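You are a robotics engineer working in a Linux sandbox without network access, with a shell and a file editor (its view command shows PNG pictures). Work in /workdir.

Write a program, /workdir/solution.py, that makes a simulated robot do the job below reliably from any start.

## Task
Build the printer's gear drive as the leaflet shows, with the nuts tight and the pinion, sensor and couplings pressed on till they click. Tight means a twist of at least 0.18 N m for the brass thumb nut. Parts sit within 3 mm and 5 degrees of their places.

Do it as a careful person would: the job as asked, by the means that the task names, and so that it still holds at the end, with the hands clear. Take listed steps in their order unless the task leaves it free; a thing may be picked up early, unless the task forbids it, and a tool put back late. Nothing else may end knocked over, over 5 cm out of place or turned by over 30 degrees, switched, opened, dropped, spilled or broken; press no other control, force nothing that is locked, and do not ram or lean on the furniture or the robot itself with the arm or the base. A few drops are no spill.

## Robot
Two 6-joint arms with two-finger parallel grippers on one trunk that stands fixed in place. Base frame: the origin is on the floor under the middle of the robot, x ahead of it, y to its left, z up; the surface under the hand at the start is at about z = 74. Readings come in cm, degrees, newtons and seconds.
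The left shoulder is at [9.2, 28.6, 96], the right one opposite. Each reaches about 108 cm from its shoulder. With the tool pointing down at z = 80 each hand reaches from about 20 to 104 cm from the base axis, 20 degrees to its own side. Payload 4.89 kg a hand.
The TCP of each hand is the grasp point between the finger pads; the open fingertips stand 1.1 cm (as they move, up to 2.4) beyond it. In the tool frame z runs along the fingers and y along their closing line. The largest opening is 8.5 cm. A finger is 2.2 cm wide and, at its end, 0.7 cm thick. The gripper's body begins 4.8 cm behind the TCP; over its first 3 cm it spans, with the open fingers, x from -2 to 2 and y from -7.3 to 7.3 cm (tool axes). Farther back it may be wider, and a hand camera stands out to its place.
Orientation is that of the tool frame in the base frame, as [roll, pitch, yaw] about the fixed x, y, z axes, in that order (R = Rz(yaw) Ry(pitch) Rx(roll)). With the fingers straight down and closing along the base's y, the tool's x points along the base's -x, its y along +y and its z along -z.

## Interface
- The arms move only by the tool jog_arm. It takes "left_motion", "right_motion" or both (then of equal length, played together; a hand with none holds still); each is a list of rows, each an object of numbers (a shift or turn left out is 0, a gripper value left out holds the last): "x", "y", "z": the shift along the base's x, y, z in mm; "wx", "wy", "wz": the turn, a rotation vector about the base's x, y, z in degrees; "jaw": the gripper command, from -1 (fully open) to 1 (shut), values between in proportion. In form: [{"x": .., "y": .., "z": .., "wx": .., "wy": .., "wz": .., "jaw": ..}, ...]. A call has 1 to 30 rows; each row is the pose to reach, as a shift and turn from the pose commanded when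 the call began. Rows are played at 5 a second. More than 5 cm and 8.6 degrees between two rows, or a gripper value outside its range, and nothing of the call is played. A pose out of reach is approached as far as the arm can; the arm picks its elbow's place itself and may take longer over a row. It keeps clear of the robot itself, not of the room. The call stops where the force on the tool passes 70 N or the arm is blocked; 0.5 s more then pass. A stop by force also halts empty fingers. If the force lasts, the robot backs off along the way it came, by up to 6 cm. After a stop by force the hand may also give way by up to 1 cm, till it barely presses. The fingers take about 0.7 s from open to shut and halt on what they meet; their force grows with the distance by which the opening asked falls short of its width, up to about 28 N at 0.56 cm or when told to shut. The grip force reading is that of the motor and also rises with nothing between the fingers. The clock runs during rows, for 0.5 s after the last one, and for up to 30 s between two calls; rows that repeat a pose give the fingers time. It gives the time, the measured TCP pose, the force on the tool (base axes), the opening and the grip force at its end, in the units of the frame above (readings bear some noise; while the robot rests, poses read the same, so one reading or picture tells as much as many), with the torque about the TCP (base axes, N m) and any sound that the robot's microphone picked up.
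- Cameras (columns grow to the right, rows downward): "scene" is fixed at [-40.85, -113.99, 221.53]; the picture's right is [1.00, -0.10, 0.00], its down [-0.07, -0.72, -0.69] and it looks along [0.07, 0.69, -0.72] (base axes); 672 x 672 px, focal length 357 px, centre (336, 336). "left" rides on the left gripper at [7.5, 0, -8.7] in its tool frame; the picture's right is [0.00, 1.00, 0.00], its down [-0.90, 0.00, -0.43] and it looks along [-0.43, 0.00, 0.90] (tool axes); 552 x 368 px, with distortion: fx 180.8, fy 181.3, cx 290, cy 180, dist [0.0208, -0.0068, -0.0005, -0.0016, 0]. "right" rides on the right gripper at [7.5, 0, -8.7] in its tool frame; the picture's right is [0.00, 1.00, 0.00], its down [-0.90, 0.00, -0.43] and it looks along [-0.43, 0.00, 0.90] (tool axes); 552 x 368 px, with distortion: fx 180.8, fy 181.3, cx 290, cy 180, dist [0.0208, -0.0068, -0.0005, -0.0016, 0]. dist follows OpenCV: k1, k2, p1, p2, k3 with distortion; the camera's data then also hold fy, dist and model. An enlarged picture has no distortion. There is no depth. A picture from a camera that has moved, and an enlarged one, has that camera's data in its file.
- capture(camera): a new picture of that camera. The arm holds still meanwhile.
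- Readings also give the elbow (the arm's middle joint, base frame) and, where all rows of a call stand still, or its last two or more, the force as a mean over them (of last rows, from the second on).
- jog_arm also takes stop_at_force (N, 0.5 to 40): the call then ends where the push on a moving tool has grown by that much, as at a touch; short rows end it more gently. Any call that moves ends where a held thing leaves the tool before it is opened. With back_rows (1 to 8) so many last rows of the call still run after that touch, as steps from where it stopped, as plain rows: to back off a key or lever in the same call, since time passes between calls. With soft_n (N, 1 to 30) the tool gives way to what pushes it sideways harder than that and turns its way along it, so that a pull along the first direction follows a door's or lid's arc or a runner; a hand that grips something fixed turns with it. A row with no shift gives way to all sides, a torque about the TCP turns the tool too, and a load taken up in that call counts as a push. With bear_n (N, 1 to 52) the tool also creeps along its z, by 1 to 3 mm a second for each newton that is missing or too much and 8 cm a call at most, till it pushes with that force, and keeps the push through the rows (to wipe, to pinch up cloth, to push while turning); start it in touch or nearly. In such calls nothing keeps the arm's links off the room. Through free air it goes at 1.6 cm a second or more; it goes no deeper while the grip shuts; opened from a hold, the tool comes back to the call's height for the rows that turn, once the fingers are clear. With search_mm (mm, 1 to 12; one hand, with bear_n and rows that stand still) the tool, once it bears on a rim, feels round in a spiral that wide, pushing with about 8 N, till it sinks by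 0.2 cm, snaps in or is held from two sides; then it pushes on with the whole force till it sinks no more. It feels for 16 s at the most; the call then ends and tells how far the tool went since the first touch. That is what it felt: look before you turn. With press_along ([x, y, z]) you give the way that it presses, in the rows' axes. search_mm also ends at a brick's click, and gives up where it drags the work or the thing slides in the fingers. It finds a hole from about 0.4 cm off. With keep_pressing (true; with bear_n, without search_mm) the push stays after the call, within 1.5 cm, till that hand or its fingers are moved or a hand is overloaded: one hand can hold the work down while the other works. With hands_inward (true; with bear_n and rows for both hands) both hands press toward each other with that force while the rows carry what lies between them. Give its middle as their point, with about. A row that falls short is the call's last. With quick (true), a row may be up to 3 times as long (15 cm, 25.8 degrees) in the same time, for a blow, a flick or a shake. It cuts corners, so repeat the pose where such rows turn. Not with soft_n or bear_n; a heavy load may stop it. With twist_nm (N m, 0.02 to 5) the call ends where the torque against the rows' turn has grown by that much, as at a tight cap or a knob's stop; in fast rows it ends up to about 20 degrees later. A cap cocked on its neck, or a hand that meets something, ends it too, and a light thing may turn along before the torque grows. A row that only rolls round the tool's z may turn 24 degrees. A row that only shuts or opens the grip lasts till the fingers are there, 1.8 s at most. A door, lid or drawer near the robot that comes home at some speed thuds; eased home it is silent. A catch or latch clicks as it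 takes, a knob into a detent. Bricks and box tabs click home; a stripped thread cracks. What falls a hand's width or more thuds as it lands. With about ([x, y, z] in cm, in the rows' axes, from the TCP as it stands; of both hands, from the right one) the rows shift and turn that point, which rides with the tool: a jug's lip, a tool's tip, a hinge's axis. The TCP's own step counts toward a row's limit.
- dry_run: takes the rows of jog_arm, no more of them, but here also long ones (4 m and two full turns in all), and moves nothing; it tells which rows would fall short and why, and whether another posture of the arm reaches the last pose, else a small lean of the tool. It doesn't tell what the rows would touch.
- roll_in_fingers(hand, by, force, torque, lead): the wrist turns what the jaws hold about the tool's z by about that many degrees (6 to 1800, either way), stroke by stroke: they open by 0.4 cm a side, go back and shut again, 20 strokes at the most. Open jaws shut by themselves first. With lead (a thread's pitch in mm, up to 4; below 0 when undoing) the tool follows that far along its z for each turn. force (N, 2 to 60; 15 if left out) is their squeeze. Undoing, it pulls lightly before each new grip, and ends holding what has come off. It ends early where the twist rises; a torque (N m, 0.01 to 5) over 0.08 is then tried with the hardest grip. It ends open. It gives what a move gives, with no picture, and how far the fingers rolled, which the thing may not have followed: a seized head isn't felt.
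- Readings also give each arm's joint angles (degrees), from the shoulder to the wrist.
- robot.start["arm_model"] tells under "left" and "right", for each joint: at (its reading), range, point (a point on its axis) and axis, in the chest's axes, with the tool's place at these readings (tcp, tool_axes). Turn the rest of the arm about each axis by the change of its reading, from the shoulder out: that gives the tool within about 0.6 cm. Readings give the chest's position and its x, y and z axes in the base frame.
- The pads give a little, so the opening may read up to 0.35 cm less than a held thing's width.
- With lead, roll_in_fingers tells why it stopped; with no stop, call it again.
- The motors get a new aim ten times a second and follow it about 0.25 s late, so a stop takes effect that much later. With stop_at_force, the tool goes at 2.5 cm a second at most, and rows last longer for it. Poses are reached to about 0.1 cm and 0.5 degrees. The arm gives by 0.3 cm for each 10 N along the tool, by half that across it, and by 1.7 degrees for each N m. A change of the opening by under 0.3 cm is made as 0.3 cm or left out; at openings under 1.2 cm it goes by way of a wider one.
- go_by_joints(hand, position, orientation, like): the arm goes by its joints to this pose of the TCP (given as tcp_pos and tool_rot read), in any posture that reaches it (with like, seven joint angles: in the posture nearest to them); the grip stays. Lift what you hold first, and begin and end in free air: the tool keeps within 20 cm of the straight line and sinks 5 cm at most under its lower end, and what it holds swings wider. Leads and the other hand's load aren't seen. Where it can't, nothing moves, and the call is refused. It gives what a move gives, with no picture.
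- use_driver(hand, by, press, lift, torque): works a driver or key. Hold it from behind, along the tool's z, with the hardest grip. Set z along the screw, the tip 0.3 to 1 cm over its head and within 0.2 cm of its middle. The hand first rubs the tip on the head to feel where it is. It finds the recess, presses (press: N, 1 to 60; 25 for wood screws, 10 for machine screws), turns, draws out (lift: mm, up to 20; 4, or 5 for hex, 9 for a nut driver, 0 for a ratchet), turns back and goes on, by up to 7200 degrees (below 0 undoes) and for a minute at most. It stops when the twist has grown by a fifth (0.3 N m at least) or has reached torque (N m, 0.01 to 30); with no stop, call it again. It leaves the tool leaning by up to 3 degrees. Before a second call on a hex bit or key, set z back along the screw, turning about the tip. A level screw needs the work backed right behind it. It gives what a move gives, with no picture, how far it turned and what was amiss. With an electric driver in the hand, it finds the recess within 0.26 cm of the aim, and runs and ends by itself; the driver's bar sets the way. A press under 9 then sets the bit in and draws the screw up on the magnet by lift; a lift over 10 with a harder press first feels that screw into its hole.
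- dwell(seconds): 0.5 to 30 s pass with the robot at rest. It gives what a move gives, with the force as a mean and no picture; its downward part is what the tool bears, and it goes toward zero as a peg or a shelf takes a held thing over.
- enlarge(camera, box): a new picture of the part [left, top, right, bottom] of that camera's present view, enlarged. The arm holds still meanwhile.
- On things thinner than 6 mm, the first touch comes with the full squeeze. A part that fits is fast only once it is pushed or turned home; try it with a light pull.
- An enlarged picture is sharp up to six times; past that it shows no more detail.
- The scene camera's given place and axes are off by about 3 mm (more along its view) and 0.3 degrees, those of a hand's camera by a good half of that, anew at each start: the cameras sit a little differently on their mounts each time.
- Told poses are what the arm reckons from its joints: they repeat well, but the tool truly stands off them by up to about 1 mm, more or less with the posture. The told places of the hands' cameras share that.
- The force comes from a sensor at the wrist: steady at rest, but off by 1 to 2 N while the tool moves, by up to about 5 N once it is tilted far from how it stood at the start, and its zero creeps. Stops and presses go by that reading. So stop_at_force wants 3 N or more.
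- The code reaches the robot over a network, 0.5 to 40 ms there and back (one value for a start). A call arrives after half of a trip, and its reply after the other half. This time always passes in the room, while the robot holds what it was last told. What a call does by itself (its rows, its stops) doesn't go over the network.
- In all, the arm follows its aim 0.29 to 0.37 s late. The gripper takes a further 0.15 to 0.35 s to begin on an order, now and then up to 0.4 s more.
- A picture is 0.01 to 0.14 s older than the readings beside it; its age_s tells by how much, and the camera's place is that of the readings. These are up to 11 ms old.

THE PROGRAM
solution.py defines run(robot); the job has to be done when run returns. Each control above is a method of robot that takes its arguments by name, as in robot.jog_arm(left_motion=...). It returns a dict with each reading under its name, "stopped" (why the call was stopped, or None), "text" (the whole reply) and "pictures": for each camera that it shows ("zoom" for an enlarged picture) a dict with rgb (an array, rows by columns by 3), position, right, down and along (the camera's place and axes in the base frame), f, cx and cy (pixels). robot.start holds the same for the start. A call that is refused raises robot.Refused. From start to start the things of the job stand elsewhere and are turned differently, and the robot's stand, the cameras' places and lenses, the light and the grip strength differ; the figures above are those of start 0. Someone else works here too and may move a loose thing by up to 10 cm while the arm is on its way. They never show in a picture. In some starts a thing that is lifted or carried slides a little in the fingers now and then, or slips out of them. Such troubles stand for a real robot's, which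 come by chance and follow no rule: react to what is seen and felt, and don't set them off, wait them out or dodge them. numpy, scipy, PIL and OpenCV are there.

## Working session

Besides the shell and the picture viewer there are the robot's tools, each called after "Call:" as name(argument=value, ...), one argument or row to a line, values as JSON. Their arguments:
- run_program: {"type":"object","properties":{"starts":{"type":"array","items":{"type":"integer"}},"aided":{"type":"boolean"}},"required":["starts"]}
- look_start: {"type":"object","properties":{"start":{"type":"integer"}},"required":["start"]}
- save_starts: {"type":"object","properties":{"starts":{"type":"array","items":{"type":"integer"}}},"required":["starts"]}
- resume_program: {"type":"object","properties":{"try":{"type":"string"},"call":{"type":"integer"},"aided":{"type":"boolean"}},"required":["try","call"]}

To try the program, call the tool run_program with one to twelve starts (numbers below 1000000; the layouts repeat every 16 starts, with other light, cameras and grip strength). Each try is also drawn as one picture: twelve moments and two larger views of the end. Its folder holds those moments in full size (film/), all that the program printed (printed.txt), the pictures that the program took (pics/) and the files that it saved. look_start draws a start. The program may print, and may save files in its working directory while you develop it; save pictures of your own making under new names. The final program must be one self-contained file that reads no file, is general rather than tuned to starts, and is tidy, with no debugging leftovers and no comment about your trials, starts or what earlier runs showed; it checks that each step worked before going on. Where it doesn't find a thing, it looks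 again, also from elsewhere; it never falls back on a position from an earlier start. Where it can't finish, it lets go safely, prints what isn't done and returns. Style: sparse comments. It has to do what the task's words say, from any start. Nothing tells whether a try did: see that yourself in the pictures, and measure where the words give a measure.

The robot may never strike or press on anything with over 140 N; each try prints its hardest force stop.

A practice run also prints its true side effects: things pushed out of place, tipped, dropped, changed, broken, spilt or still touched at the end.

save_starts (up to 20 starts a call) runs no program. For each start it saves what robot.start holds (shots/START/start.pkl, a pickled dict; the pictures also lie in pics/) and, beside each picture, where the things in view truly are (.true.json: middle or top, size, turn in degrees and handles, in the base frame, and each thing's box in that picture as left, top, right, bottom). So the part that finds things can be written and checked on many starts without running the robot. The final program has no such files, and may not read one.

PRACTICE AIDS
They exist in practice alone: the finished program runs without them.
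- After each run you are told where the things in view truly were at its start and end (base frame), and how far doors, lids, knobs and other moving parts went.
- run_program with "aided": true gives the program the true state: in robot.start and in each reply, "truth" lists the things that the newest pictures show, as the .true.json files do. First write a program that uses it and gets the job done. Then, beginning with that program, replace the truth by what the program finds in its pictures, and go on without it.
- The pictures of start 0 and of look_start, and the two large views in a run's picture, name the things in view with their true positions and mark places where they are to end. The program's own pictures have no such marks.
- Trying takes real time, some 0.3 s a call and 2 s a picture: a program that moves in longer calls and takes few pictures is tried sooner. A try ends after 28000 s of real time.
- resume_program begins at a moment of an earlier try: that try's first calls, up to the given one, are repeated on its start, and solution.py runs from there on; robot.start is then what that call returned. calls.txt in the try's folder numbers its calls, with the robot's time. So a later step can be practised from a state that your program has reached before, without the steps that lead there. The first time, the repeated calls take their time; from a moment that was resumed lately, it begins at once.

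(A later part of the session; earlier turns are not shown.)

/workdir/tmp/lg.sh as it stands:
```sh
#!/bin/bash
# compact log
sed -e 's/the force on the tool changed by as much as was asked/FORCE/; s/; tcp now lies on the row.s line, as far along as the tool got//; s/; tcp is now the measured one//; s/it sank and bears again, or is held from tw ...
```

```bash
cd /workdir/tmp; python3 rv.py 015_start48 250 278 297 299 351 406 ; ./lg.sh 015_start48 | sed -n '/^\[365 .*== bridge/,/^\[430 /p' | cut -c1-190
```

```text
[365 823s] == bridge bridge
[365 823s] plan ('left', 'seat', 'cost 1.13 w 1.2 tilt 2 lean 0 tip [0.0, 0.0, 1.9]')
[367 828s] examine 1 bridge [71.43, 45.0, 75.95] tilt 0 sc 0.85
[367 828s] plan ('left', 'seat', 'cost 0.89 w 1.2 tilt 0 lean 0 tip [0.0, 0.0, 1.9]')
[369 830s] examine 2 bridge [71.45, 45.02, 75.95] tilt 0 sc 0.78
[369 830s] plan ('left', 'seat', 'cost 0.87 w 1.2 tilt 0 lean 0 tip [0.0, 0.0, 1.9]')
[371 835s] left {'stop_at_force': 6} [71.39, 45.02, 79.01] F [0.8, 0.0, 0.4] Tz 0.04 w 2.2 
[377 846s] INJECTED [-3.29, -1.83, 13.98]
[377 846s] !! fit_part it slipped out of the fingers
[379 849s] frame [81.97, 8.79] 0.27 sc 0.74
[379 849s] review ['main [79.9, 13.11, 79.64] tilt 2 sc 0.45', 'step [84.59, 9.35, 78.57] tilt 122 sc 0.82']
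[385 858s] found bridge [74.26, 16.31, 75.45] tilt 10 sc 0.79 missing 0
[385 858s] plan None
[387 867s] examine 1 bridge [74.0, 16.35, 75.35] tilt 0 sc 0.88
[387 867s] plan ('left', 'seat', 'cost 1.78 w 1.2 tilt 0 lean 0 tip [-0.6, 0.0, 1.9]')
[389 871s] examine 2 bridge [74.03, 16.36, 75.35] tilt 0 sc 0.82
[389 871s] plan ('left', 'seat', 'cost 1.69 w 1.2 tilt 0 lean 0 tip [-0.9, 0.0, 1.9]')
[391 876s] left {'stop_at_force': 6} [73.16, 16.41, 78.33] F [0.3, -0.4, 0.6] Tz 0.01 w 2.2 
[395 882s] load w 1.16 [0.03, 0.0, 0.09] [0.2, -0.4, 0.0]
[395 882s] frame [81.97, 8.79] 0.27 sc 0.15
[395 882s] !! lower_on the frame isn't where it was seen
[398 888s] load w 1.16 [0.02, 0.01, 0.05] [0.3, 0.1, 0.0]
[400 891s] left {'stop_at_force': 3} [65.18, 10.19, 78.7] F [0.5, -0.3, 1.2] Tz 0.04 w 1.12 FORCE
[402 894s] released [-15.97, 1.31, -2.82] tilt 0
[404 897s] frame [81.97, 8.79] 0.27 sc 0.10
[406 900s] frame [81.97, 8.79] 0.27 sc 0.11
[406 900s] find_frame 0.6 [84.69, 2.81, 77.0]
[406 900s] frame [84.69, 2.81] 15.76 sc 0.60
[406 900s] review ['sleeve [77.6, -11.73, 76.0] tilt 0 sc 0.77', 'step [93.63, 7.58, 75.81] tilt 12 sc 0.74', 'main [93.83, 13.09, 75.92] tilt 16 sc 0.66', 'sleeve [79.07, -3.1, 75.03] tilt 
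[406 900s] found bridge [65.99, 10.02, 75.52] tilt 0 sc 0.60 missing 0
[406 900s] plan ('right', 'seat', 'cost 1.39 w 1.2 tilt 0 lean 0 tip [0.0, 0.0, 1.9]')
[408 912s] examine 1 bridge [65.49, 10.03, 75.35] tilt 0 sc 0.86
[408 912s] plan ('right', 'seat', 'cost 1.52 w 1.2 tilt 0 lean 0 tip [0.0, 0.0, 1.9]')
[411 921s] examine 2 bridge [65.49, 10.03, 75.35] tilt 0 sc 0.81
[411 921s] plan ('right', 'seat', 'cost 1.12 w 1.2 tilt 0 lean 0 tip [-0.3, 0.0, 1.9]')
[413 925s] right {'stop_at_force': 6} [65.12, 9.9, 78.4] F [-0.3, 0.7, 1.0] Tz 0.05 w 2.2 
[417 932s] load w 1.2 [-0.01, -0.01, -0.01] [-0.4, 0.5, 0.0]
[417 932s] frame [84.81, 3.18] 15.18 sc 0.52
[419 941s] right SEARCH [82.9, -2.75, 82.13] F [0.1, -0.1, 1.2] Tz 0.04 w 1.2 went [-0.26, -0.29, -2.53] | SANK
[421 942s] load w 1.2 [-0.0, -0.0, 0.01] [-0.1, 0.4, 0.0]
[421 942s] frame [84.82, 3.14] 15.29 sc 0.52
[423 950s] right SEARCH [82.88, -2.75, 82.11] F [0.6, 0.2, 1.7] Tz 0.05 w 1.2 went [-0.27, -0.29, -2.56] | SANK
[425 952s] load w 1.2 [-0.0, -0.0, 0.01] [-0.0, 0.2, 0.0]
[425 952s] frame [84.82, 3.16] 15.32 sc 0.52
[427 959s] right SEARCH [82.89, -2.63, 82.08] F [0.2, 0.1, 1.7] Tz 0.04 w 1.2 went [-0.26, -0.2, -2.54] | SANK
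[428 961s] !! lower_on it didn't go on
[431 965s] load w 1.2 [-0.0, -0.0, 0.01] [0.0, 0.2, -0.0]
[433 968s] right {'stop_at_force': 3} [65.63, 9.82, 78.39] F [0.4, -0.2, 0.6] Tz 0.05 w 1.2 FORCE
[435 972s] released [-16.29, 11.58, -2.96] tilt 0
[438 980s] frame [84.75, 2.8] 15.94 sc 0.56
[438 980s] review ['sleeve [77.6, -11.73, 76.0] tilt 0 sc 0.77', 'step [93.63, 7.58, 75.81] tilt 12 sc 0.74', 'main [93.83, 13.09, 75.92] tilt 16 sc 0.66', 'sleeve [79.11, -3.09, 75.03] tilt
[438 980s] found bridge [66.08, 9.94, 75.37] tilt 0 sc 0.84 missing 0
[438 980s] plan ('right', 'seat', 'cost 1.34 w 1.2 tilt 0 lean 0 tip [0.0, 0.0, 1.9]')
[440 990s] examine 1 bridge [66.07, 9.97, 75.35] tilt 0 sc 0.86
[440 990s] plan ('right', 'seat', 'cost 1.47 w 1.2 tilt 0 lean 0 tip [0.0, 0.0, 1.9]')
[443 1000s] examine 2 bridge [66.09, 9.99, 75.35] tilt 0 sc 0.78
[443 1000s] plan ('right', 'seat', 'cost 0.93 w 1.2 tilt 0 lean 0 tip [0.0, 0.0, 1.9]')
[445 1006s] right {'stop_at_force': 6} [65.96, 9.96, 78.38] F [0.0, 0.3, 1.1] Tz 0.06 w 2.16 
[449 1012s] load w 1.12 [-0.0, -0.01, -0.01] [-0.4, 0.9, 0.0]
[449 1012s] frame [84.83, 3.2] 15.22 sc 0.52
[451 1020s] right SEARCH [83.24, -2.68, 82.98] F [0.0, 0.9, 1.3] Tz 0.04 w 1.12 went [-0.19, -0.32, -1.65] | SANK
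[453 1022s] load w 1.12 [0.0, -0.0, 0.0] [-0.1, 0.1, 0.0]
[453 1022s] frame [84.83, 3.2] 15.25 sc 0.51
[455 1029s] right SEARCH [83.17, -2.64, 82.37] F [0.2, 0.2, 1.5] Tz 0.04 w 1.12 went [-0.26, -0.24, -2.26] | SANK
[457 1031s] load w 1.12 [0.0, -0.0, 0.01] [0.0, 0.3, -0.0]
[457 1031s] frame [84.82, 3.2] 15.29 sc 0.51
[459 1038s] right SEARCH [83.13, -2.63, 82.63] F [1.1, 0.4, 1.5] Tz 0.03 w 1.12 went [-0.3, -0.23, -2.0] | SANK
[460 1040s] !! lower_on it didn't go on
[463 1044s] load w 1.12 [0.0, -0.0, -0.01] [0.0, -0.2, -0.0]
[465 1048s] right {'stop_at_force': 3} [65.91, 9.94, 78.38] F [-0.1, 0.7, 0.8] Tz 0.04 w 1.12 FORCE
[467 1051s] released [-16.3, 11.49, -2.95] tilt 0
[470 1059s] frame [84.65, 2.85] 15.78 sc 0.56
[470 1059s] review ['sleeve [77.6, -11.73, 76.0] tilt 0 sc 0.77', 'step [93.63, 7.58, 75.81] tilt 12 sc 0.74', 'main [93.83, 13.09, 75.92] tilt 16 sc 0.66', 'sleeve [81.34, 3.95, 78.47] tilt
[470 1059s] found bridge [66.06, 9.93, 75.39] tilt 1 sc 0.86 missing 0
[470 1059s] plan ('right', 'seat', 'cost 1.41 w 1.2 tilt 1 lean 0 tip [0.0, 0.0, 1.9]')
[472 1069s] examine 1 bridge [66.09, 9.98, 75.35] tilt 0 sc 0.84
[472 1069s] plan ('right', 'seat', 'cost 1.41 w 1.2 tilt 0 lean 0 tip [0.0, 0.0, 1.9]')
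[475 1079s] examine 2 bridge [66.1, 10.0, 75.35] tilt 0 sc 0.78
[475 1079s] plan ('right', 'seat', 'cost 1.13 w 1.2 tilt 0 lean 0 tip [0.0, 0.0, 1.9]')
[477 1083s] right {'stop_at_force': 6} [65.99, 9.92, 78.33] F [0.4, 0.1, 1.1] Tz 0.05 w 2.12 
[481 1090s] load w 1.2 [-0.01, -0.01, -0.03] [-0.3, 0.9, 0.0]
[481 1090s] frame [84.81, 3.21] 15.27 sc 0.53
[483 1099s] right SEARCH [83.2, -2.59, 82.06] F [-0.3, -0.2, 1.9] Tz 0.04 w 1.2 went [-0.24, -0.28, -2.53] | SANK
[485 1100s] load w 1.2 [0.0, -0.01, -0.0] [-0.1, 0.2, 0.0]
[485 1100s] frame [84.81, 3.2] 15.34 sc 0.52
[487 1108s] right SEARCH [83.17, -2.6, 82.05] F [0.5, 0.1, 1.1] Tz 0.06 w 1.2 went [-0.28, -0.25, -2.55] | SANK
[489 1110s] load w 1.2 [-0.0, -0.0, 0.01] [-0.1, 0.2, 0.0]
[489 1110s] frame [84.82, 3.21] 15.3 sc 0.52
[491 1118s] right SEARCH [83.18, -2.6, 82.04] F [0.0, -0.6, 1.2] Tz 0.03 w 1.2 went [-0.17, -0.26, -2.56] | SANK
[492 1119s] !! lower_on it didn't go on
[495 1124s] load w 1.2 [-0.0, -0.0, -0.0] [0.0, 0.1, -0.0]
[497 1127s] right {'stop_at_force': 3} [65.85, 9.93, 78.37] F [-0.5, -0.5, 0.9] Tz 0.05 w 1.2 FORCE
[499 1130s] released [-16.37, 11.51, -2.94] tilt 0
[499 1130s] !! mount the bridge couldn't be fitted
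[499 1130s] SKIP the bridge couldn't be fitted
[499 1130s] == reduction reduction
[499 1130s] plan ('left', 'seat', 'cost 1.35 w 1.2 tilt 1 lean 0 tip [0.0, 0.0, 1.9]')
[502 1139s] examine 1 reduction [90.12, 42.09, 75.95] tilt 0 sc 0.83
[502 1139s] plan ('left', 'seat', 'cost 0.94 w 1.2 tilt 0 lean 0 tip [0.0, 0.0, 1.9]')
[504 1142s] examine 2 reduction [90.11, 42.09, 75.95] tilt 0 sc 0.77
[504 1142s] plan ('left', 'seat', 'cost 0.87 w 1.2 tilt 0 lean 0 tip [0.0, 0.0, 1.9]')
[506 1148s] left {'stop_at_force': 6} [90.09, 42.08, 79.0] F [0.7, -0.1, 0.8] Tz 0.04 w 2.24 
[512 1158s] INJECTED [0.88, 4.56, 14.01]
[512 1158s] !! fit_part it slipped out of the fingers
[514 1161s] frame [84.75, 2.85] 15.97 sc 0.53
[514 1161s] review ['sleeve [77.6, -11.73, 76.0] tilt 0 sc 0.77', 'step [93.63, 7.58, 75.81] tilt 12 sc 0.74', 'main [93.83, 13.09, 75.92] tilt 16 sc 0.66', 'sleeve [81.34, 3.95, 78.47] tilt
[514 1161s] found reduction [83.22, 9.1, 79.71] tilt 136 sc 0.59 missing 0
[514 1161s] plan ('left', 'lay', 'cost 14.27 w 4.7 tilt 52 lean 90 tip [0.0, 0.0, 0.0]')
[516 1172s] examine 1 reduction [83.4, 8.66, 79.34] tilt 128 sc 0.86
[516 1172s] plan ('left', 'lay', 'cost 13.58 w 4.7 tilt 55 lean 75 tip [0.17, 0.0, 0.58]')
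[518 1178s] examine 2 reduction [83.46, 8.66, 78.64] tilt 131 sc 0.82
[518 1178s] plan ('left', 'lay', 'cost 13.53 w 4.7 tilt 57 lean 75 tip [0.17, 0.0, 0.58]')
[520 1186s] left {'stop_at_force': 6} [82.96, 7.62, 80.22] F [0.1, -2.9, 3.6] Tz 0.25 w 5.64 
[524 1194s] load w 4.68 [0.01, 0.01, 0.0] [-0.1, -0.1, 0.3]
[526 1198s] left {'stop_at_force': 3} [62.12, -9.5, 77.92] F [0.3, -1.0, -0.9] Tz -0.02 w 4.68 
[528 1201s] released [-25.41, -6.1, -1.3] tilt 45
[528 1201s] found reduction [61.75, -10.93, 76.65] tilt 45 sc 0.60 missing 0
[528 1201s] plan ('left', 'seat', 'cost 2.10 w 1.2 tilt 45 lean 0 tip [0.0, 0.0, 1.9]')
[530 1204s] examine 1 reduction [62.6, -10.66, 75.22] tilt 3 sc 0.83
[530 1204s] plan ('left', 'seat', 'cost 1.06 w 1.2 tilt 3 lean 0 tip [0.0, 0.0, 1.9]')
[532 1207s] examine 2 reduction [62.57, -10.59, 75.35] tilt 0 sc 0.76
[532 1207s] plan ('left', 'seat', 'cost 1.14 w 1.2 tilt 0 lean 0 tip [0.0, 0.0, 1.9]')
[534 1211s] left {'stop_at_force': 6} [62.53, -10.57, 78.41] F [0.2, -0.5, 0.3] Tz 0.03 w 2.16 
[538 1219s] load w 1.12 [-0.01, 0.01, -0.03] [0.3, 0.7, -0.0]
[538 1219s] frame [84.66, 2.98] 15.41 sc 0.41
[540 1242s] left SEARCH [83.94, 7.1, 81.72] F [2.2, -2.9, 4.8] Tz 0.03 w 1.12 went [-0.14, 0.16, -0.05]
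[542 1243s] load w 1.12 [0.01, 0.01, 0.0] [0.4, 1.2, -0.0]
[542 1243s] frame [84.68, 3.09] 15.85 sc 0.40
[544 1250s] left SEARCH [84.03, 7.12, 81.75] F [0.7, -0.8, 0.9] Tz 0.04 w 1.12 went [-0.06, 0.03, -2.46] | SANK
[546 1252s] load w 1.12 [0.0, 0.01, 0.01] [0.3, 0.4, -0.0]
[546 1252s] frame [84.68, 3.13] 16.05 sc 0.43
[548 1274s] left SEARCH [83.88, 7.33, 81.69] F [1.5, -4.2, 5.6] Tz 0.03 w 1.12 went [-0.1, 0.22, -0.05]
[549 1275s] !! lower_on it didn't go on
[552 1280s] load w 1.12 [-0.0, 0.0, 0.0] [0.0, 0.1, -0.0]
[554 1284s] left {'stop_at_force': 3} [61.83, -9.98, 78.4] F [1.0, -0.7, 0.4] Tz 0.03 w 1.12 FORCE
[556 1287s] released [-25.45, -6.31, -2.97] tilt 0
[558 1289s] frame [84.55, 3.18] 16.93 sc 0.59
[558 1289s] review ['sleeve [77.6, -11.73, 76.0] tilt 0 sc 0.77', 'step [93.62, 7.59, 75.81] tilt 11 sc 0.76', 'main [93.83, 13.09, 75.92] tilt 16 sc 0.66', 'main [79.75, 3.59, 76.5] tilt 90
[558 1289s] found reduction [61.97, -9.97, 75.38] tilt 0 sc 0.60 missing 0
[558 1289s] plan ('left', 'seat', 'cost 0.91 w 1.2 tilt 0 lean 0 tip [0.0, 0.0, 1.9]')
[560 1300s] examine 1 reduction [61.9, -10.04, 75.35] tilt 0 sc 0.79
[560 1300s] plan ('left', 'seat', 'cost 0.92 w 1.2 tilt 0 lean 0 tip [0.0, 0.0, 1.9]')
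[562 1302s] examine 2 reduction [61.91, -10.01, 75.35] tilt 0 sc 0.67
[562 1302s] plan ('left', 'seat', 'cost 1.23 w 1.2 tilt 0 lean 0 tip [0.0, 0.0, 2.0]')
[564 1307s] left {'stop_at_force': 6} [61.97, -10.03, 78.5] F [0.4, -0.3, 0.0] Tz 0.02 w 2.16 
[568 1314s] load w 1.12 [-0.0, 0.01, -0.01] [0.2, 0.2, 0.0]
[568 1314s] frame [84.58, 3.25] 16.84 sc 0.43
[570 1326s] left SEARCH [84.05, 7.28, 81.82] F [-1.7, -0.3, 1.0] Tz 0.02 w 1.12 went [0.05, 0.04, -0.27] | SANK
[572 1328s] load w 1.12 [-0.0, 0.01, -0.0] [0.2, -0.0, -0.0]
[572 1328s] frame [84.58, 3.27] 16.71 sc 0.45
[574 1338s] left SEARCH [84.11, 7.24, 81.8] F [-1.9, 1.0, 0.7] Tz 0.03 w 1.12 went [0.15, -0.01, 0.0] | SANK
[576 1340s] load w 1.12 [0.0, 0.0, 0.0] [0.1, 0.3, -0.0]
[576 1340s] frame [84.59, 3.29] 16.57 sc 0.45
[578 1350s] left SEARCH [84.07, 7.23, 81.81] F [-1.7, 0.3, 0.9] Tz 0.04 w 1.12 went [0.08, -0.02, 0.0] | SANK
[579 1351s] !! lower_on it didn't go on
[582 1356s] load w 1.12 [-0.01, 0.0, 0.0] [0.2, -0.1, -0.0]
[584 1360s] left {'stop_at_force': 3} [61.91, -9.99, 78.5] F [0.5, -0.8, 0.7] Tz 0.04 w 1.12 FORCE
[586 1363s] released [-25.49, -6.23, -2.99] tilt 0
[588 1365s] frame [84.61, 3.23] 16.93 sc 0.60
[588 1365s] review ['sleeve [77.6, -11.73, 76.0] tilt 0 sc 0.77', 'step [93.62, 7.59, 75.81] tilt 11 sc 0.76', 'main [93.83, 13.09, 75.92] tilt 16 sc 0.66', 'main [79.75, 3.59, 76.5] tilt 90
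[588 1365s] found reduction [61.94, -9.95, 75.37] tilt 0 sc 0.60 missing 0
[588 1365s] plan ('left', 'seat', 'cost 1.03 w 1.2 tilt 0 lean 0 tip [0.0, 0.0, 1.9]')
[590 1373s] examine 1 reduction [61.87, -9.94, 75.35] tilt 0 sc 0.78
[590 1373s] plan ('left', 'seat', 'cost 1.07 w 1.2 tilt 0 lean 0 tip [0.0, 0.0, 1.9]')
[592 1376s] examine 2 reduction [61.87, -9.94, 75.35] tilt 0 sc 0.70
[592 1376s] plan ('left', 'seat', 'cost 1.38 w 1.2 tilt 0 lean 0 tip [-0.3, 0.0, 1.9]')
[594 1381s] left {'stop_at_force': 6} [61.87, -9.65, 78.39] F [0.7, -0.7, 0.3] Tz 0.03 w 2.2 
[598 1388s] load w 1.16 [-0.03, 0.01, -0.05] [0.3, -0.2, 0.0]
[598 1388s] frame [84.62, 3.29] 16.75 sc 0.43
[600 1396s] left SEARCH [83.73, 7.37, 81.69] F [0.3, -0.9, 1.1] Tz 0.04 w 1.16 went [-0.01, 0.05, -0.68] | SANK
[602 1397s] load w 1.16 [-0.01, 0.01, -0.0] [0.1, -0.2, 0.0]
[602 1397s] frame [84.63, 3.31] 16.66 sc 0.44
[604 1405s] left SEARCH [83.69, 7.37, 81.68] F [0.9, -0.3, 1.1] Tz 0.04 w 1.16 went [-0.06, 0.09, -0.88] | SANK
[606 1407s] load w 1.16 [-0.0, 0.0, 0.0] [0.0, 0.2, 0.0]
[606 1407s] frame [84.63, 3.32] 16.61 sc 0.43
[608 1415s] left SEARCH [83.71, 7.34, 81.64] F [0.6, -0.2, 1.0] Tz 0.04 w 1.16 went [-0.02, 0.03, -0.82] | SANK
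[610 1418s] released [0.57, 3.94, 0.3] tilt 1
[612 1420s] frame [84.59, 3.28] 17.02 sc 0.64
[612 1420s] verified reduction 0.77 absent [('drum', 0.14)]
[612 1420s] == clutch clutch
[612 1420s] plan ('left', 'seat', 'cost 0.88 w 1.2 tilt 1 lean 0 tip [0.0, 0.0, 1.9]')
[614 1423s] examine 1 clutch [73.01, 38.3, 75.95] tilt 0 sc 0.81
[614 1423s] plan ('left', 'seat', 'cost 0.84 w 1.2 tilt 0 lean 0 tip [0.0, 0.0, 1.9]')
[616 1425s] examine 2 clutch [73.03, 38.31, 75.95] tilt 0 sc 0.70
[616 1425s] plan ('left', 'seat', 'cost 0.84 w 1.2 tilt 0 lean 0 tip [0.0, 0.0, 1.9]')
[618 1430s] left {'stop_at_force': 6} [73.02, 38.35, 79.01] F [0.5, -0.7, 0.0] Tz 0.03 w 2.2 
[624 1440s] INJECTED [-3.89, 9.03, 14.05]
[624 1440s] !! fit_part it slipped out of the fingers
[626 1442s] frame [84.6, 3.27] 17.04 sc 0.65
[626 1442s] review ['sleeve [77.6, -11.73, 76.0] tilt 0 sc 0.77', 'step [93.62, 7.59, 75.81] tilt 11 sc 0.76', 'main [93.83, 13.09, 75.92] tilt 16 sc 0.66']
[630 1446s] found clutch [72.6, 23.14, 75.57] tilt 104 sc 0.48 missing 0
[630 1446s] plan ('left', 'lay', 'cost 10.81 w 2.8 tilt 5 lean 105 tip [0.2, 0.0, 1.29]')
[632 1448s] examine 1 clutch [72.63, 23.3, 75.59] tilt 90 sc 0.41
[632 1448s] plan ('left', 'stand', 'cost 9.11 w 2.8 tilt 45 lean 45 tip [0.24, 0.0, 1.03]')
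[633 1452s] left {} [75.1, 22.54, 83.57] F [-1.1, 0.3, 2.5] Tz 0.01 w 3.8 left hand out of reach, approached as far as the arm can: row 9 (row 9: joint 3 at its end (1 is at the shoulder); s
[633 1452s] !! travel the arm was stopped on its way
[635 1455s] frame [84.63, 3.28] 17.08 sc 0.65
[635 1455s] review ['sleeve [77.6, -11.73, 76.0] tilt 0 sc 0.77', 'step [93.62, 7.59, 75.81] tilt 11 sc 0.76', 'main [93.83, 13.09, 75.92] tilt 16 sc 0.66']
[635 1455s] found clutch [72.63, 23.3, 75.59] tilt 90 sc 0.41 missing 0
[635 1455s] plan ('left', 'stand', 'cost 9.22 w 2.8 tilt 45 lean 45 tip [0.24, 0.0, 1.03]')
< truncated lines 201-350 >
...stud
[833 1920s] plan ('right', 'seat', 'cost 3.50 w 1.4 tilt 40 lean 7 tip [-0.2, 0.0, 1.65]')
[836 1930s] examine 1 GONE sleeve [80.82, 13.31, 78.49] tilt 47 sc 0.50
[836 1930s] !! pick it isn't where it was seen
[839 1939s] frame [84.29, 3.41] 18.82 sc 0.67
[839 1939s] review ['main [93.83, 13.09, 75.92] tilt 16 sc 0.66', 'step [91.38, 6.69, 81.05] tilt 119 sc 0.49', 'sleeve [80.74, 12.96, 79.78] tilt 45 sc 0.48']
[839 1939s] found sleeve [80.74, 12.96, 79.78] tilt 45 sc 0.48 missing 0
[839 1939s] plan ('right', 'seat', 'cost 3.23 w 1.4 tilt 52 lean 7 tip [0.13, 0.0, 1.39]')
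[842 1954s] examine 1 GONE sleeve [80.74, 12.96, 79.78] tilt 45 sc 0.48
[842 1954s] !! pick it isn't where it was seen
[845 1963s] frame [84.29, 3.37] 18.7 sc 0.66
[845 1963s] review ['main [93.83, 13.09, 75.92] tilt 16 sc 0.66', 'step [91.38, 6.69, 81.05] tilt 119 sc 0.49', 'sleeve [80.76, 12.96, 79.78] tilt 45 sc 0.47']
[845 1963s] found sleeve [80.76, 12.96, 79.78] tilt 45 sc 0.47 missing -1
[845 1963s] plan ('right', 'seat', 'cost 3.14 w 1.4 tilt 51 lean 7 tip [0.11, 0.0, 1.59]')
[847 1968s] examine 1 GONE sleeve [80.76, 12.96, 79.78] tilt 45 sc 0.47
[847 1968s] !! pick it isn't where it was seen
[849 1970s] frame [84.29, 3.37] 18.69 sc 0.65
[849 1970s] review ['main [93.83, 13.09, 75.92] tilt 16 sc 0.66', 'step [91.38, 6.69, 81.05] tilt 119 sc 0.49']
[849 1970s] found sleeve [58.05, 14.95, 75.49] tilt 0 sc 0.60 missing 0
[849 1970s] plan ('right', 'seat', 'cost 2.38 w 1.4 tilt 7 lean 7 tip [0.11, 0.0, 1.59]')
[851 1976s] examine 1 sleeve [58.06, 14.93, 75.4] tilt 0 sc 0.97
[851 1976s] plan ('right', 'seat', 'cost 2.33 w 1.4 tilt 7 lean 7 tip [0.11, 0.0, 1.59]')
[854 1984s] examine 2 sleeve [58.1, 14.92, 75.4] tilt 0 sc 0.83
[854 1984s] plan ('right', 'seat', 'cost 1.98 w 1.4 tilt 7 lean 7 tip [0.1, 0.0, 1.68]')
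[856 1989s] right {'stop_at_force': 6} [57.91, 14.74, 78.07] F [0.4, -1.2, 0.0] Tz 0.09 w 2.36 
[862 2000s] INJECTED [3.72, -9.65, 13.85]
[862 2000s] !! fit_part it slipped out of the fingers
[865 2008s] frame [84.27, 3.36] 18.7 sc 0.66
[865 2008s] review ['main [93.83, 13.09, 75.92] tilt 16 sc 0.66', 'step [91.38, 6.69, 81.05] tilt 119 sc 0.49', 'sleeve [80.78, 13.36, 78.48] tilt 47 sc 0.48', 'sleeve [85.28, -0.71, 80.89] 
[865 2008s] found sleeve [85.28, -0.71, 80.89] tilt 3 sc 0.73 missing -1
[865 2008s] plan ('right', 'seat', 'cost 2.33 w 1.4 tilt 8 lean 7 tip [0.11, 0.0, 1.59]')
[867 2015s] examine 1 sleeve [85.28, -0.83, 80.84] tilt 16 sc 0.56
[867 2015s] plan ('right', 'seat', 'cost 2.53 w 1.4 tilt 11 lean 7 tip [0.13, 0.0, 1.39]')
[870 2024s] examine 2 GONE sleeve [85.28, -0.83, 80.84] tilt 16 sc 0.56
[870 2024s] !! pick it isn't where it was seen
[870 2024s] !! mount the sleeve couldn't be fitted
[870 2024s] SKIP the sleeve couldn't be fitted
[870 2024s] == sleeve front stud
[870 2024s] plan ('right', 'seat', 'cost 2.27 w 1.4 tilt 40 lean 7 tip [0.19, 0.0, 1.55]')
[872 2032s] examine 1 GONE sleeve [80.78, 13.36, 78.48] tilt 47 sc 0.48
[872 2032s] !! pick it isn't where it was seen
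[875 2042s] frame [84.3, 3.37] 18.73 sc 0.66
[875 2042s] review ['main [93.83, 13.09, 75.92] tilt 16 sc 0.66', 'step [91.38, 6.69, 81.05] tilt 119 sc 0.49', 'sleeve [86.03, -1.6, 78.41] tilt 1 sc 0.90', 'sleeve [80.68, 12.66, 80.97] ti
[875 2042s] found sleeve [86.03, -1.6, 78.41] tilt 1 sc 0.90 missing -2
[875 2042s] plan ('left', 'seat', 'cost 1.71 w 1.4 tilt 8 lean 7 tip [-0.17, 0.0, 1.35]')
[877 2049s] examine 1 sleeve [85.93, -1.5, 78.47] tilt 0 sc 0.80
[877 2049s] plan ('right', 'seat', 'cost 1.82 w 1.4 tilt 0 lean 0 tip [0.0, 0.0, 1.4]')
[880 2058s] examine 2 sleeve [85.86, -1.47, 78.81] tilt 0 sc 0.73
[880 2058s] plan ('right', 'seat', 'cost 1.09 w 1.4 tilt 0 lean 0 tip [0.0, 0.0, 1.5]')
[882 2062s] right {'stop_at_force': 6} [85.77, -1.51, 81.39] F [0.4, -0.9, 0.7] Tz 0.07 w 2.4 
[888 2072s] INJECTED [-2.87, -8.41, 13.58]
[888 2072s] !! fit_part it slipped out of the fingers
[891 2080s] frame [84.29, 3.35] 18.74 sc 0.67
[891 2080s] review ['main [93.83, 13.09, 75.92] tilt 16 sc 0.66', 'step [91.38, 6.69, 81.05] tilt 119 sc 0.49', 'sleeve [80.67, 12.64, 80.96] tilt 40 sc 0.51', 'sleeve [86.1, 0.3, 79.7] tilt
[891 2080s] found sleeve [80.67, 12.64, 80.96] tilt 40 sc 0.51 missing -2
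[891 2080s] plan ('right', 'seat', 'cost 1.55 w 1.4 tilt 40 lean 0 tip [0.0, 0.0, 1.5]')
[893 2085s] examine 1 GONE sleeve [80.67, 12.64, 80.96] tilt 40 sc 0.51
[893 2085s] !! pick it isn't where it was seen
[895 2088s] frame [84.3, 3.38] 18.69 sc 0.66
[895 2088s] review ['main [93.83, 13.09, 75.92] tilt 16 sc 0.66', 'step [91.38, 6.69, 81.05] tilt 119 sc 0.49', 'sleeve [86.11, 0.31, 79.69] tilt 4 sc 0.80', 'sleeve [80.84, 13.39, 78.49] ti
[895 2088s] found sleeve [86.11, 0.31, 79.69] tilt 4 sc 0.80 missing -2
[895 2088s] plan ('right', 'seat', 'cost 1.70 w 1.4 tilt 6 lean 7 tip [0.11, 0.0, 1.59]')
[897 2093s] examine 1 sleeve [86.23, 0.12, 79.61] tilt 0 sc 0.68
[897 2093s] plan ('left', 'seat', 'cost 1.62 w 1.4 tilt 7 lean 7 tip [0.11, 0.0, 1.59]')
[899 2096s] examine 2 GONE sleeve [86.23, 0.12, 79.61] tilt 0 sc 0.68
[899 2096s] !! pick it isn't where it was seen
[901 2099s] frame [84.3, 3.38] 18.75 sc 0.66
[901 2099s] review ['main [93.83, 13.09, 75.92] tilt 16 sc 0.66', 'step [91.38, 6.69, 81.05] tilt 119 sc 0.49', 'sleeve [80.83, 13.38, 78.49] tilt 47 sc 0.49', 'sleeve [86.53, -0.05, 78.42] 
[901 2099s] found sleeve [80.83, 13.38, 78.49] tilt 47 sc 0.49 missing -2
[901 2099s] plan ('right', 'seat', 'cost 2.72 w 1.4 tilt 40 lean 7 tip [0.19, 0.0, 1.55]')
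[903 2105s] examine 1 sleeve [80.83, 13.66, 78.58] tilt 94 sc 0.60
[903 2105s] plan ('left', 'stand', 'cost 7.35 w 1.4 tilt 34 lean 128 tip [0.43, 0.0, 0.71]')
[905 2109s] examine 2 GONE sleeve [80.83, 13.66, 78.58] tilt 94 sc 0.60
[905 2109s] !! pick it isn't where it was seen
[905 2109s] !! mount the sleeve couldn't be fitted
[905 2109s] SKIP the sleeve couldn't be fitted
[905 2109s] == cover studs
[905 2109s] plan ('right', 'seat', 'cost 1.69 w 0.6 tilt 0 lean 0 tip [-1.11, -1.5, 0.9]')
[908 2120s] examine 1 cover [87.72, -21.82, 76.49] tilt 0 sc 0.65
[908 2120s] plan ('right', 'seat', 'cost 3.30 w 0.6 tilt 7 lean 7 tip [-1.11, 3.51, 0.95]')
[910 2124s] examine 2 cover [87.72, -21.8, 76.45] tilt 0 sc 0.68
[910 2124s] plan ('right', 'seat', 'cost 3.19 w 0.6 tilt 7 lean 7 tip [-1.11, 3.51, 0.95]')
[912 2129s] right {'stop_at_force': 6} [86.5, -18.63, 78.61] F [0.1, -0.3, 0.5] Tz 0.09 w 1.56 
[918 2140s] INJECTED [-1.28, 2.45, 13.02]
[918 2140s] !! fit_part it slipped out of the fingers
[921 2149s] frame [84.3, 3.36] 18.72 sc 0.58
[921 2149s] review ['main [93.83, 13.09, 75.92] tilt 16 sc 0.66', 'step [91.38, 6.69, 81.05] tilt 119 sc 0.49', 'sleeve [86.53, -0.05, 78.42] tilt 1 sc 0.90', 'sleeve [80.77, 12.91, 79.78] t
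[923 2160s] found cover [86.01, -5.27, 80.6] tilt 4 sc 0.32 missing 0
[923 2160s] plan ('left', 'seat', 'cost 1.29 w 0.6 tilt 8 lean 7 tip [-1.11, 1.33, 0.95]')
[925 2168s] examine 1 cover [85.93, -5.42, 80.69] tilt 8 sc 0.34
[925 2168s] plan ('right', 'seat', 'cost 2.33 w 0.6 tilt 8 lean 0 tip [-1.11, -3.0, 1.0]')
[928 2180s] examine 2 cover [85.93, -5.44, 80.78] tilt 11 sc 0.33
[928 2180s] plan ('right', 'seat', 'cost 2.11 w 0.6 tilt 11 lean 0 tip [-1.11, -3.0, 1.0]')
[930 2186s] right {'stop_at_force': 6} [85.06, -8.72, 84.97] F [0.5, -0.5, 2.5] Tz 0.09 w 1.6 FORCE
[932 2188s] !! pick the grip missed
[935 2196s] frame [84.3, 3.35] 18.76 sc 0.58
[935 2196s] review ['main [93.83, 13.09, 75.92] tilt 16 sc 0.66', 'step [94.18, 7.66, 75.33] tilt 2 sc 0.51', 'cover [85.93, -5.44, 80.78] tilt 11 sc 0.33', 'sleeve [80.82, 13.33, 78.49] til
[935 2196s] found cover [85.93, -5.44, 80.78] tilt 11 sc 0.33 missing 0
[935 2196s] plan ('left', 'seat', 'cost 0.80 w 0.6 tilt 11 lean 0 tip [-1.11, 0.9, 1.1]')
[937 2205s] examine 1 cover [85.44, -3.76, 79.34] tilt 0 sc 0.37
[937 2205s] plan ('left', 'seat', 'cost 1.69 w 0.6 tilt 7 lean 7 tip [-1.11, 0.13, 1.06]')
[939 2214s] examine 2 GONE cover [85.44, -3.76, 79.34] tilt 0 sc 0.37
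[939 2214s] !! pick it isn't where it was seen
[941 2221s] frame [84.3, 3.36] 18.72 sc 0.58
[941 2221s] review ['step [94.15, 7.66, 75.32] tilt 2 sc 0.53', 'sleeve [80.82, 13.33, 78.49] tilt 46 sc 0.46', 'main [94.05, 13.24, 75.9] tilt 14 sc 0.54', 'main [84.14, 6.89, 76.49] tilt 8
[946 2242s] found cover [85.61, -3.2, 80.75] tilt 5 sc 0.33 missing 0
[946 2242s] plan ('left', 'seat', 'cost 1.10 w 0.6 tilt 5 lean 0 tip [-1.11, 1.8, 1.1]')
[948 2246s] examine 1 cover [85.42, -3.72, 80.6] tilt 0 sc 0.41
[948 2246s] plan ('right', 'seat', 'cost 1.41 w 0.6 tilt 0 lean 0 tip [-1.11, -1.2, 1.0]')
[950 2254s] examine 2 cover [85.15, -4.08, 80.83] tilt 0 sc 0.38
[950 2254s] plan ('right', 'seat', 'cost 1.30 w 0.6 tilt 0 lean 0 tip [-1.11, -0.6, 0.9]')
[952 2263s] right {'stop_at_force': 6} [84.24, -5.07, 84.62] F [-1.3, 0.8, 1.5] Tz 0.06 w 1.56 FORCE
[954 2265s] !! pick the grip missed
[957 2274s] frame [84.27, 3.37] 18.76 sc 0.58
[957 2274s] review ['step [94.15, 7.66, 75.32] tilt 2 sc 0.53', 'sleeve [80.82, 13.33, 78.49] tilt 46 sc 0.46', 'main [94.03, 13.23, 75.87] tilt 14 sc 0.55', 'main [76.82, 3.9, 76.28] tilt 1
[957 2274s] found cover [85.15, -4.08, 80.83] tilt 0 sc 0.38 missing 0
[957 2274s] plan ('left', 'seat', 'cost 1.33 w 0.6 tilt 7 lean 7 tip [-1.11, 1.93, 0.97]')
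[959 2278s] examine 1 cover [85.16, -4.07, 81.02] tilt 0 sc 0.38
[959 2278s] plan ('left', 'seat', 'cost 1.40 w 0.6 tilt 7 lean 7 tip [-1.11, 1.33, 0.95]')
[961 2285s] examine 2 cover [85.2, -4.16, 81.27] tilt 0 sc 0.39
[961 2285s] plan ('left', 'seat', 'cost 1.15 w 0.6 tilt 7 lean 7 tip [-1.11, 1.67, 1.31]')
[963 2292s] left {'stop_at_force': 6} [83.53, -2.66, 84.28] F [0.6, 0.0, 1.5] Tz 0.02 w 1.6 FORCE
[965 2294s] !! pick the grip missed
[965 2294s] !! mount the cover couldn't be fitted
[965 2294s] SKIP the cover couldn't be fitted
[965 2294s] == nut left stud
[965 2294s] plan ('left', 'seat', 'cost 0.87 w 2.6 tilt 0 lean 0 tip [0.0, 0.0, 0.4]')
[967 2296s] examine 1 nut [71.71, -9.84, 75.35] tilt 0 sc 0.91
[967 2296s] plan ('left', 'seat', 'cost 0.96 w 2.6 tilt 0 lean 0 tip [0.0, 0.0, 0.4]')
[969 2299s] examine 2 nut [71.73, -9.84, 75.35] tilt 0 sc 0.81
[969 2299s] plan ('left', 'seat', 'cost 0.86 w 2.6 tilt 0 lean 0 tip [0.0, 0.0, 0.4]')
[971 2304s] left {'stop_at_force': 6} [71.75, -9.79, 77.45] F [1.1, -0.7, 0.2] Tz 0.07 w 3.6 
[977 2315s] INJECTED [-1.01, 9.43, 12.51]
[977 2315s] !! fit_part it slipped out of the fingers
[979 2317s] frame [84.28, 3.34] 18.74 sc 0.58
[979 2317s] review ['step [94.15, 7.66, 75.32] tilt 2 sc 0.53', 'sleeve [80.83, 13.38, 78.5] tilt 46 sc 0.50', 'main [94.03, 13.23, 75.87] tilt 14 sc 0.55', 'main [76.82, 3.9, 76.28] tilt 10
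[987 2327s] found nut [57.77, -24.12, 74.74] tilt 1 sc 0.87 missing 0
[987 2327s] plan ('left', 'seat', 'cost 0.97 w 2.6 tilt 1 lean 0 tip [0.0, 0.0, 0.4]')
[989 2330s] examine 1 nut [57.79, -24.12, 74.75] tilt 0 sc 0.93
[989 2330s] plan ('left', 'seat', 'cost 1.00 w 2.6 tilt 0 lean 0 tip [0.0, 0.0, 0.4]')
[991 2332s] examine 2 nut [57.81, -24.13, 74.75] tilt 0 sc 0.88
[991 2332s] plan ('left', 'seat', 'cost 0.92 w 2.6 tilt 0 lean 0 tip [0.0, 0.0, 0.4]')
[993 2336s] left {'stop_at_force': 6} [57.74, -24.12, 76.8] F [1.7, -0.4, 0.1] Tz 0.05 w 3.56 
[997 2345s] load w 2.56 [-0.04, 0.01, -0.08] [0.2, 0.5, -0.0]
[997 2345s] frame [84.36, 3.33] 18.63 sc 0.57
[999 2353s] left SEARCH [80.78, 13.43, 83.47] F [1.2, 0.0, 0.3] Tz 0.04 w 2.52 went [-0.03, 0.01, -0.02] | SANK
[1001 2356s] released [-0.09, 10.68, 3.71] tilt 1
[1003 2357s] frame [84.35, 3.33] 18.84 sc 0.61
[1005 2426s] roll_in_fingers left {'hand': 'left', 'by': 1800, 'force': 20, 'torque': 0.27, 'lead': 1.0} [80.89, 13.42, 83.57] F [1.4, -1.0, 0.0] Tz 0.04 w 3.84 fingers rolled: 1050.0 | stro
[1006 2426s] frame [84.26, 3.26] 18.9 sc 0.55
[1008 2497s] roll_in_fingers left {'hand': 'left', 'by': 1800, 'force': 20, 'torque': 0.27, 'lead': 1.0} [80.87, 13.32, 83.64] F [1.4, -0.8, -0.1] Tz 0.03 w 3.8 fingers rolled: 1050.0 | stro
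[1009 2497s] frame [84.25, 3.24] 18.96 sc 0.55
[1011 2570s] roll_in_fingers left {'hand': 'left', 'by': 1800, 'force': 20, 'torque': 0.27, 'lead': 1.0} [80.83, 13.32, 83.91] F [1.7, -0.5, 0.6] Tz 0.03 w 0.0 fingers rolled: 870.0 | stroke
[1012 2570s] frame [84.35, 3.34] 18.9 sc 0.55
[1014 2592s] roll_in_fingers left {'hand': 'left', 'by': 1800, 'force': 20, 'torque': 0.27, 'lead': 1.0} [80.83, 13.37, 83.92] F [1.4, -0.9, -0.1] Tz 0.02 w 0.0 fingers rolled: 150.0 | strok
[1015 2592s] frame [84.36, 3.36] 18.9 sc 0.54
[1017 2596s] roll_in_fingers left {'hand': 'left', 'by': 1800, 'force': 20, 'torque': 0.27, 'lead': 1.0} [80.9, 13.29, 83.89] F [1.3, -0.9, -0.2] Tz 0.04 w 0.0 fingers rolled: 0.0 | strokes:
[1018 2596s] frame [84.33, 3.32] 18.88 sc 0.65
[1020 2599s] roll_in_fingers left {'hand': 'left', 'by': 1800, 'force': 20, 'torque': 0.27, 'lead': 1.0} [80.88, 13.3, 83.91] F [1.4, -0.6, -0.1] Tz 0.03 w 0.0 fingers rolled: 0.0 | strokes:
[1021 2599s] frame [84.34, 3.3] 18.87 sc 0.63
[1023 2604s] roll_in_fingers left {'hand': 'left', 'by': 1800, 'force': 20, 'torque': 0.27, 'lead': 1.0} [80.84, 13.28, 83.91] F [1.8, -0.8, 0.0] Tz 0.04 w 0.0 fingers rolled: 0.0 | strokes:
[1024 2604s] frame [84.33, 3.32] 18.87 sc 0.64
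[1026 2622s] roll_in_fingers left {'hand': 'left', 'by': 1800, 'force': 20, 'torque': 0.27, 'lead': 1.0} [80.8, 13.31, 83.47] F [1.8, -0.6, 0.0] Tz 0.04 w 3.8 fingers rolled: 103.0 | strokes
[1026 2622s] Traceback (most recent call last):
 File "solution.py", line 1594, in run
 try: _run(_Robot(robot))
 ~~~~^^^^^^^^^^^^^^^
 File "solution.py", line 1531, in run
 builder.mount(KINDS[steps[0][0]], steps[0][1])
 ~~~~~~~~~~~~~^^^^^^^^^^^^^^^^^^^^^^^^^^^^^^^^^
 File "solution.py", line 1602, in _skip
 try: _mount(b, k, p)
 ~~~~~~^^^^^^^^^
 File "solution.py", line 1563, in new
 try: out = old(*a, **k)
 ~~~^^^^^^^^^
 File "solution.py", line 1517, in mount
 self.fit_part(kind, place, attempt)
 ~~~~~~~~~~~~~^^^^^^^^^^^^^^^^^^^^^^
 File "solution.py", line 1563, in new
 try: out = old(*a, **k)
 ~~~^^^^^^^^^
 File "solution.py", line 1506, in fit_part
 self.tighten(part, place)
 ~~~~~~~~~~~~^^^^^^^^^^^^^
 File "solution.py", line 1563, in new
 try: out = old(*a, **k)
 ~~~^^^^^^^^^
 File "solution.py", line 1477, in tighten
 hand.move(shifted(hand.T, Z * 4.5), width=NUT_WIDTH + JAW_GAP, step=1.5)
 ~~~~~~~~~^^^^^^^^^^^^^^^^^^^^^^^^^^^^^^^^^^^^^^^^^^^^^^^^^^^^^^^^^^^^^^^
 File "solution.py", line 593, in move
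 if self.jog(poses[:n], width, **options)["stopped"] or not self.at(poses[n - 1]):
 ~~~~~~~~^^^^^^^^^^^^^^^^^^^^^^^^^^^^^
 File "solution.py", line 586, in jog
 return self.note(self.robot.jog_arm(**{self.side + "_motion": rows}, **options))
 ~~~~~~~~~~~~~~~~~~^^^^^^^^^^^^^^^^^^^^^^^^^^^^^^^^^^^^^^^^^^^^
 File "solution.py", line 1549, in call
 if time.time() - _T0 > LIMIT[0]: raise RuntimeError('time limit')
 ^^^^^^^^^^^^^^^^^^^^^^^^^^^^^^^^
RuntimeError: time limit

[1026 2622s] end cpu 495 MB 241
```

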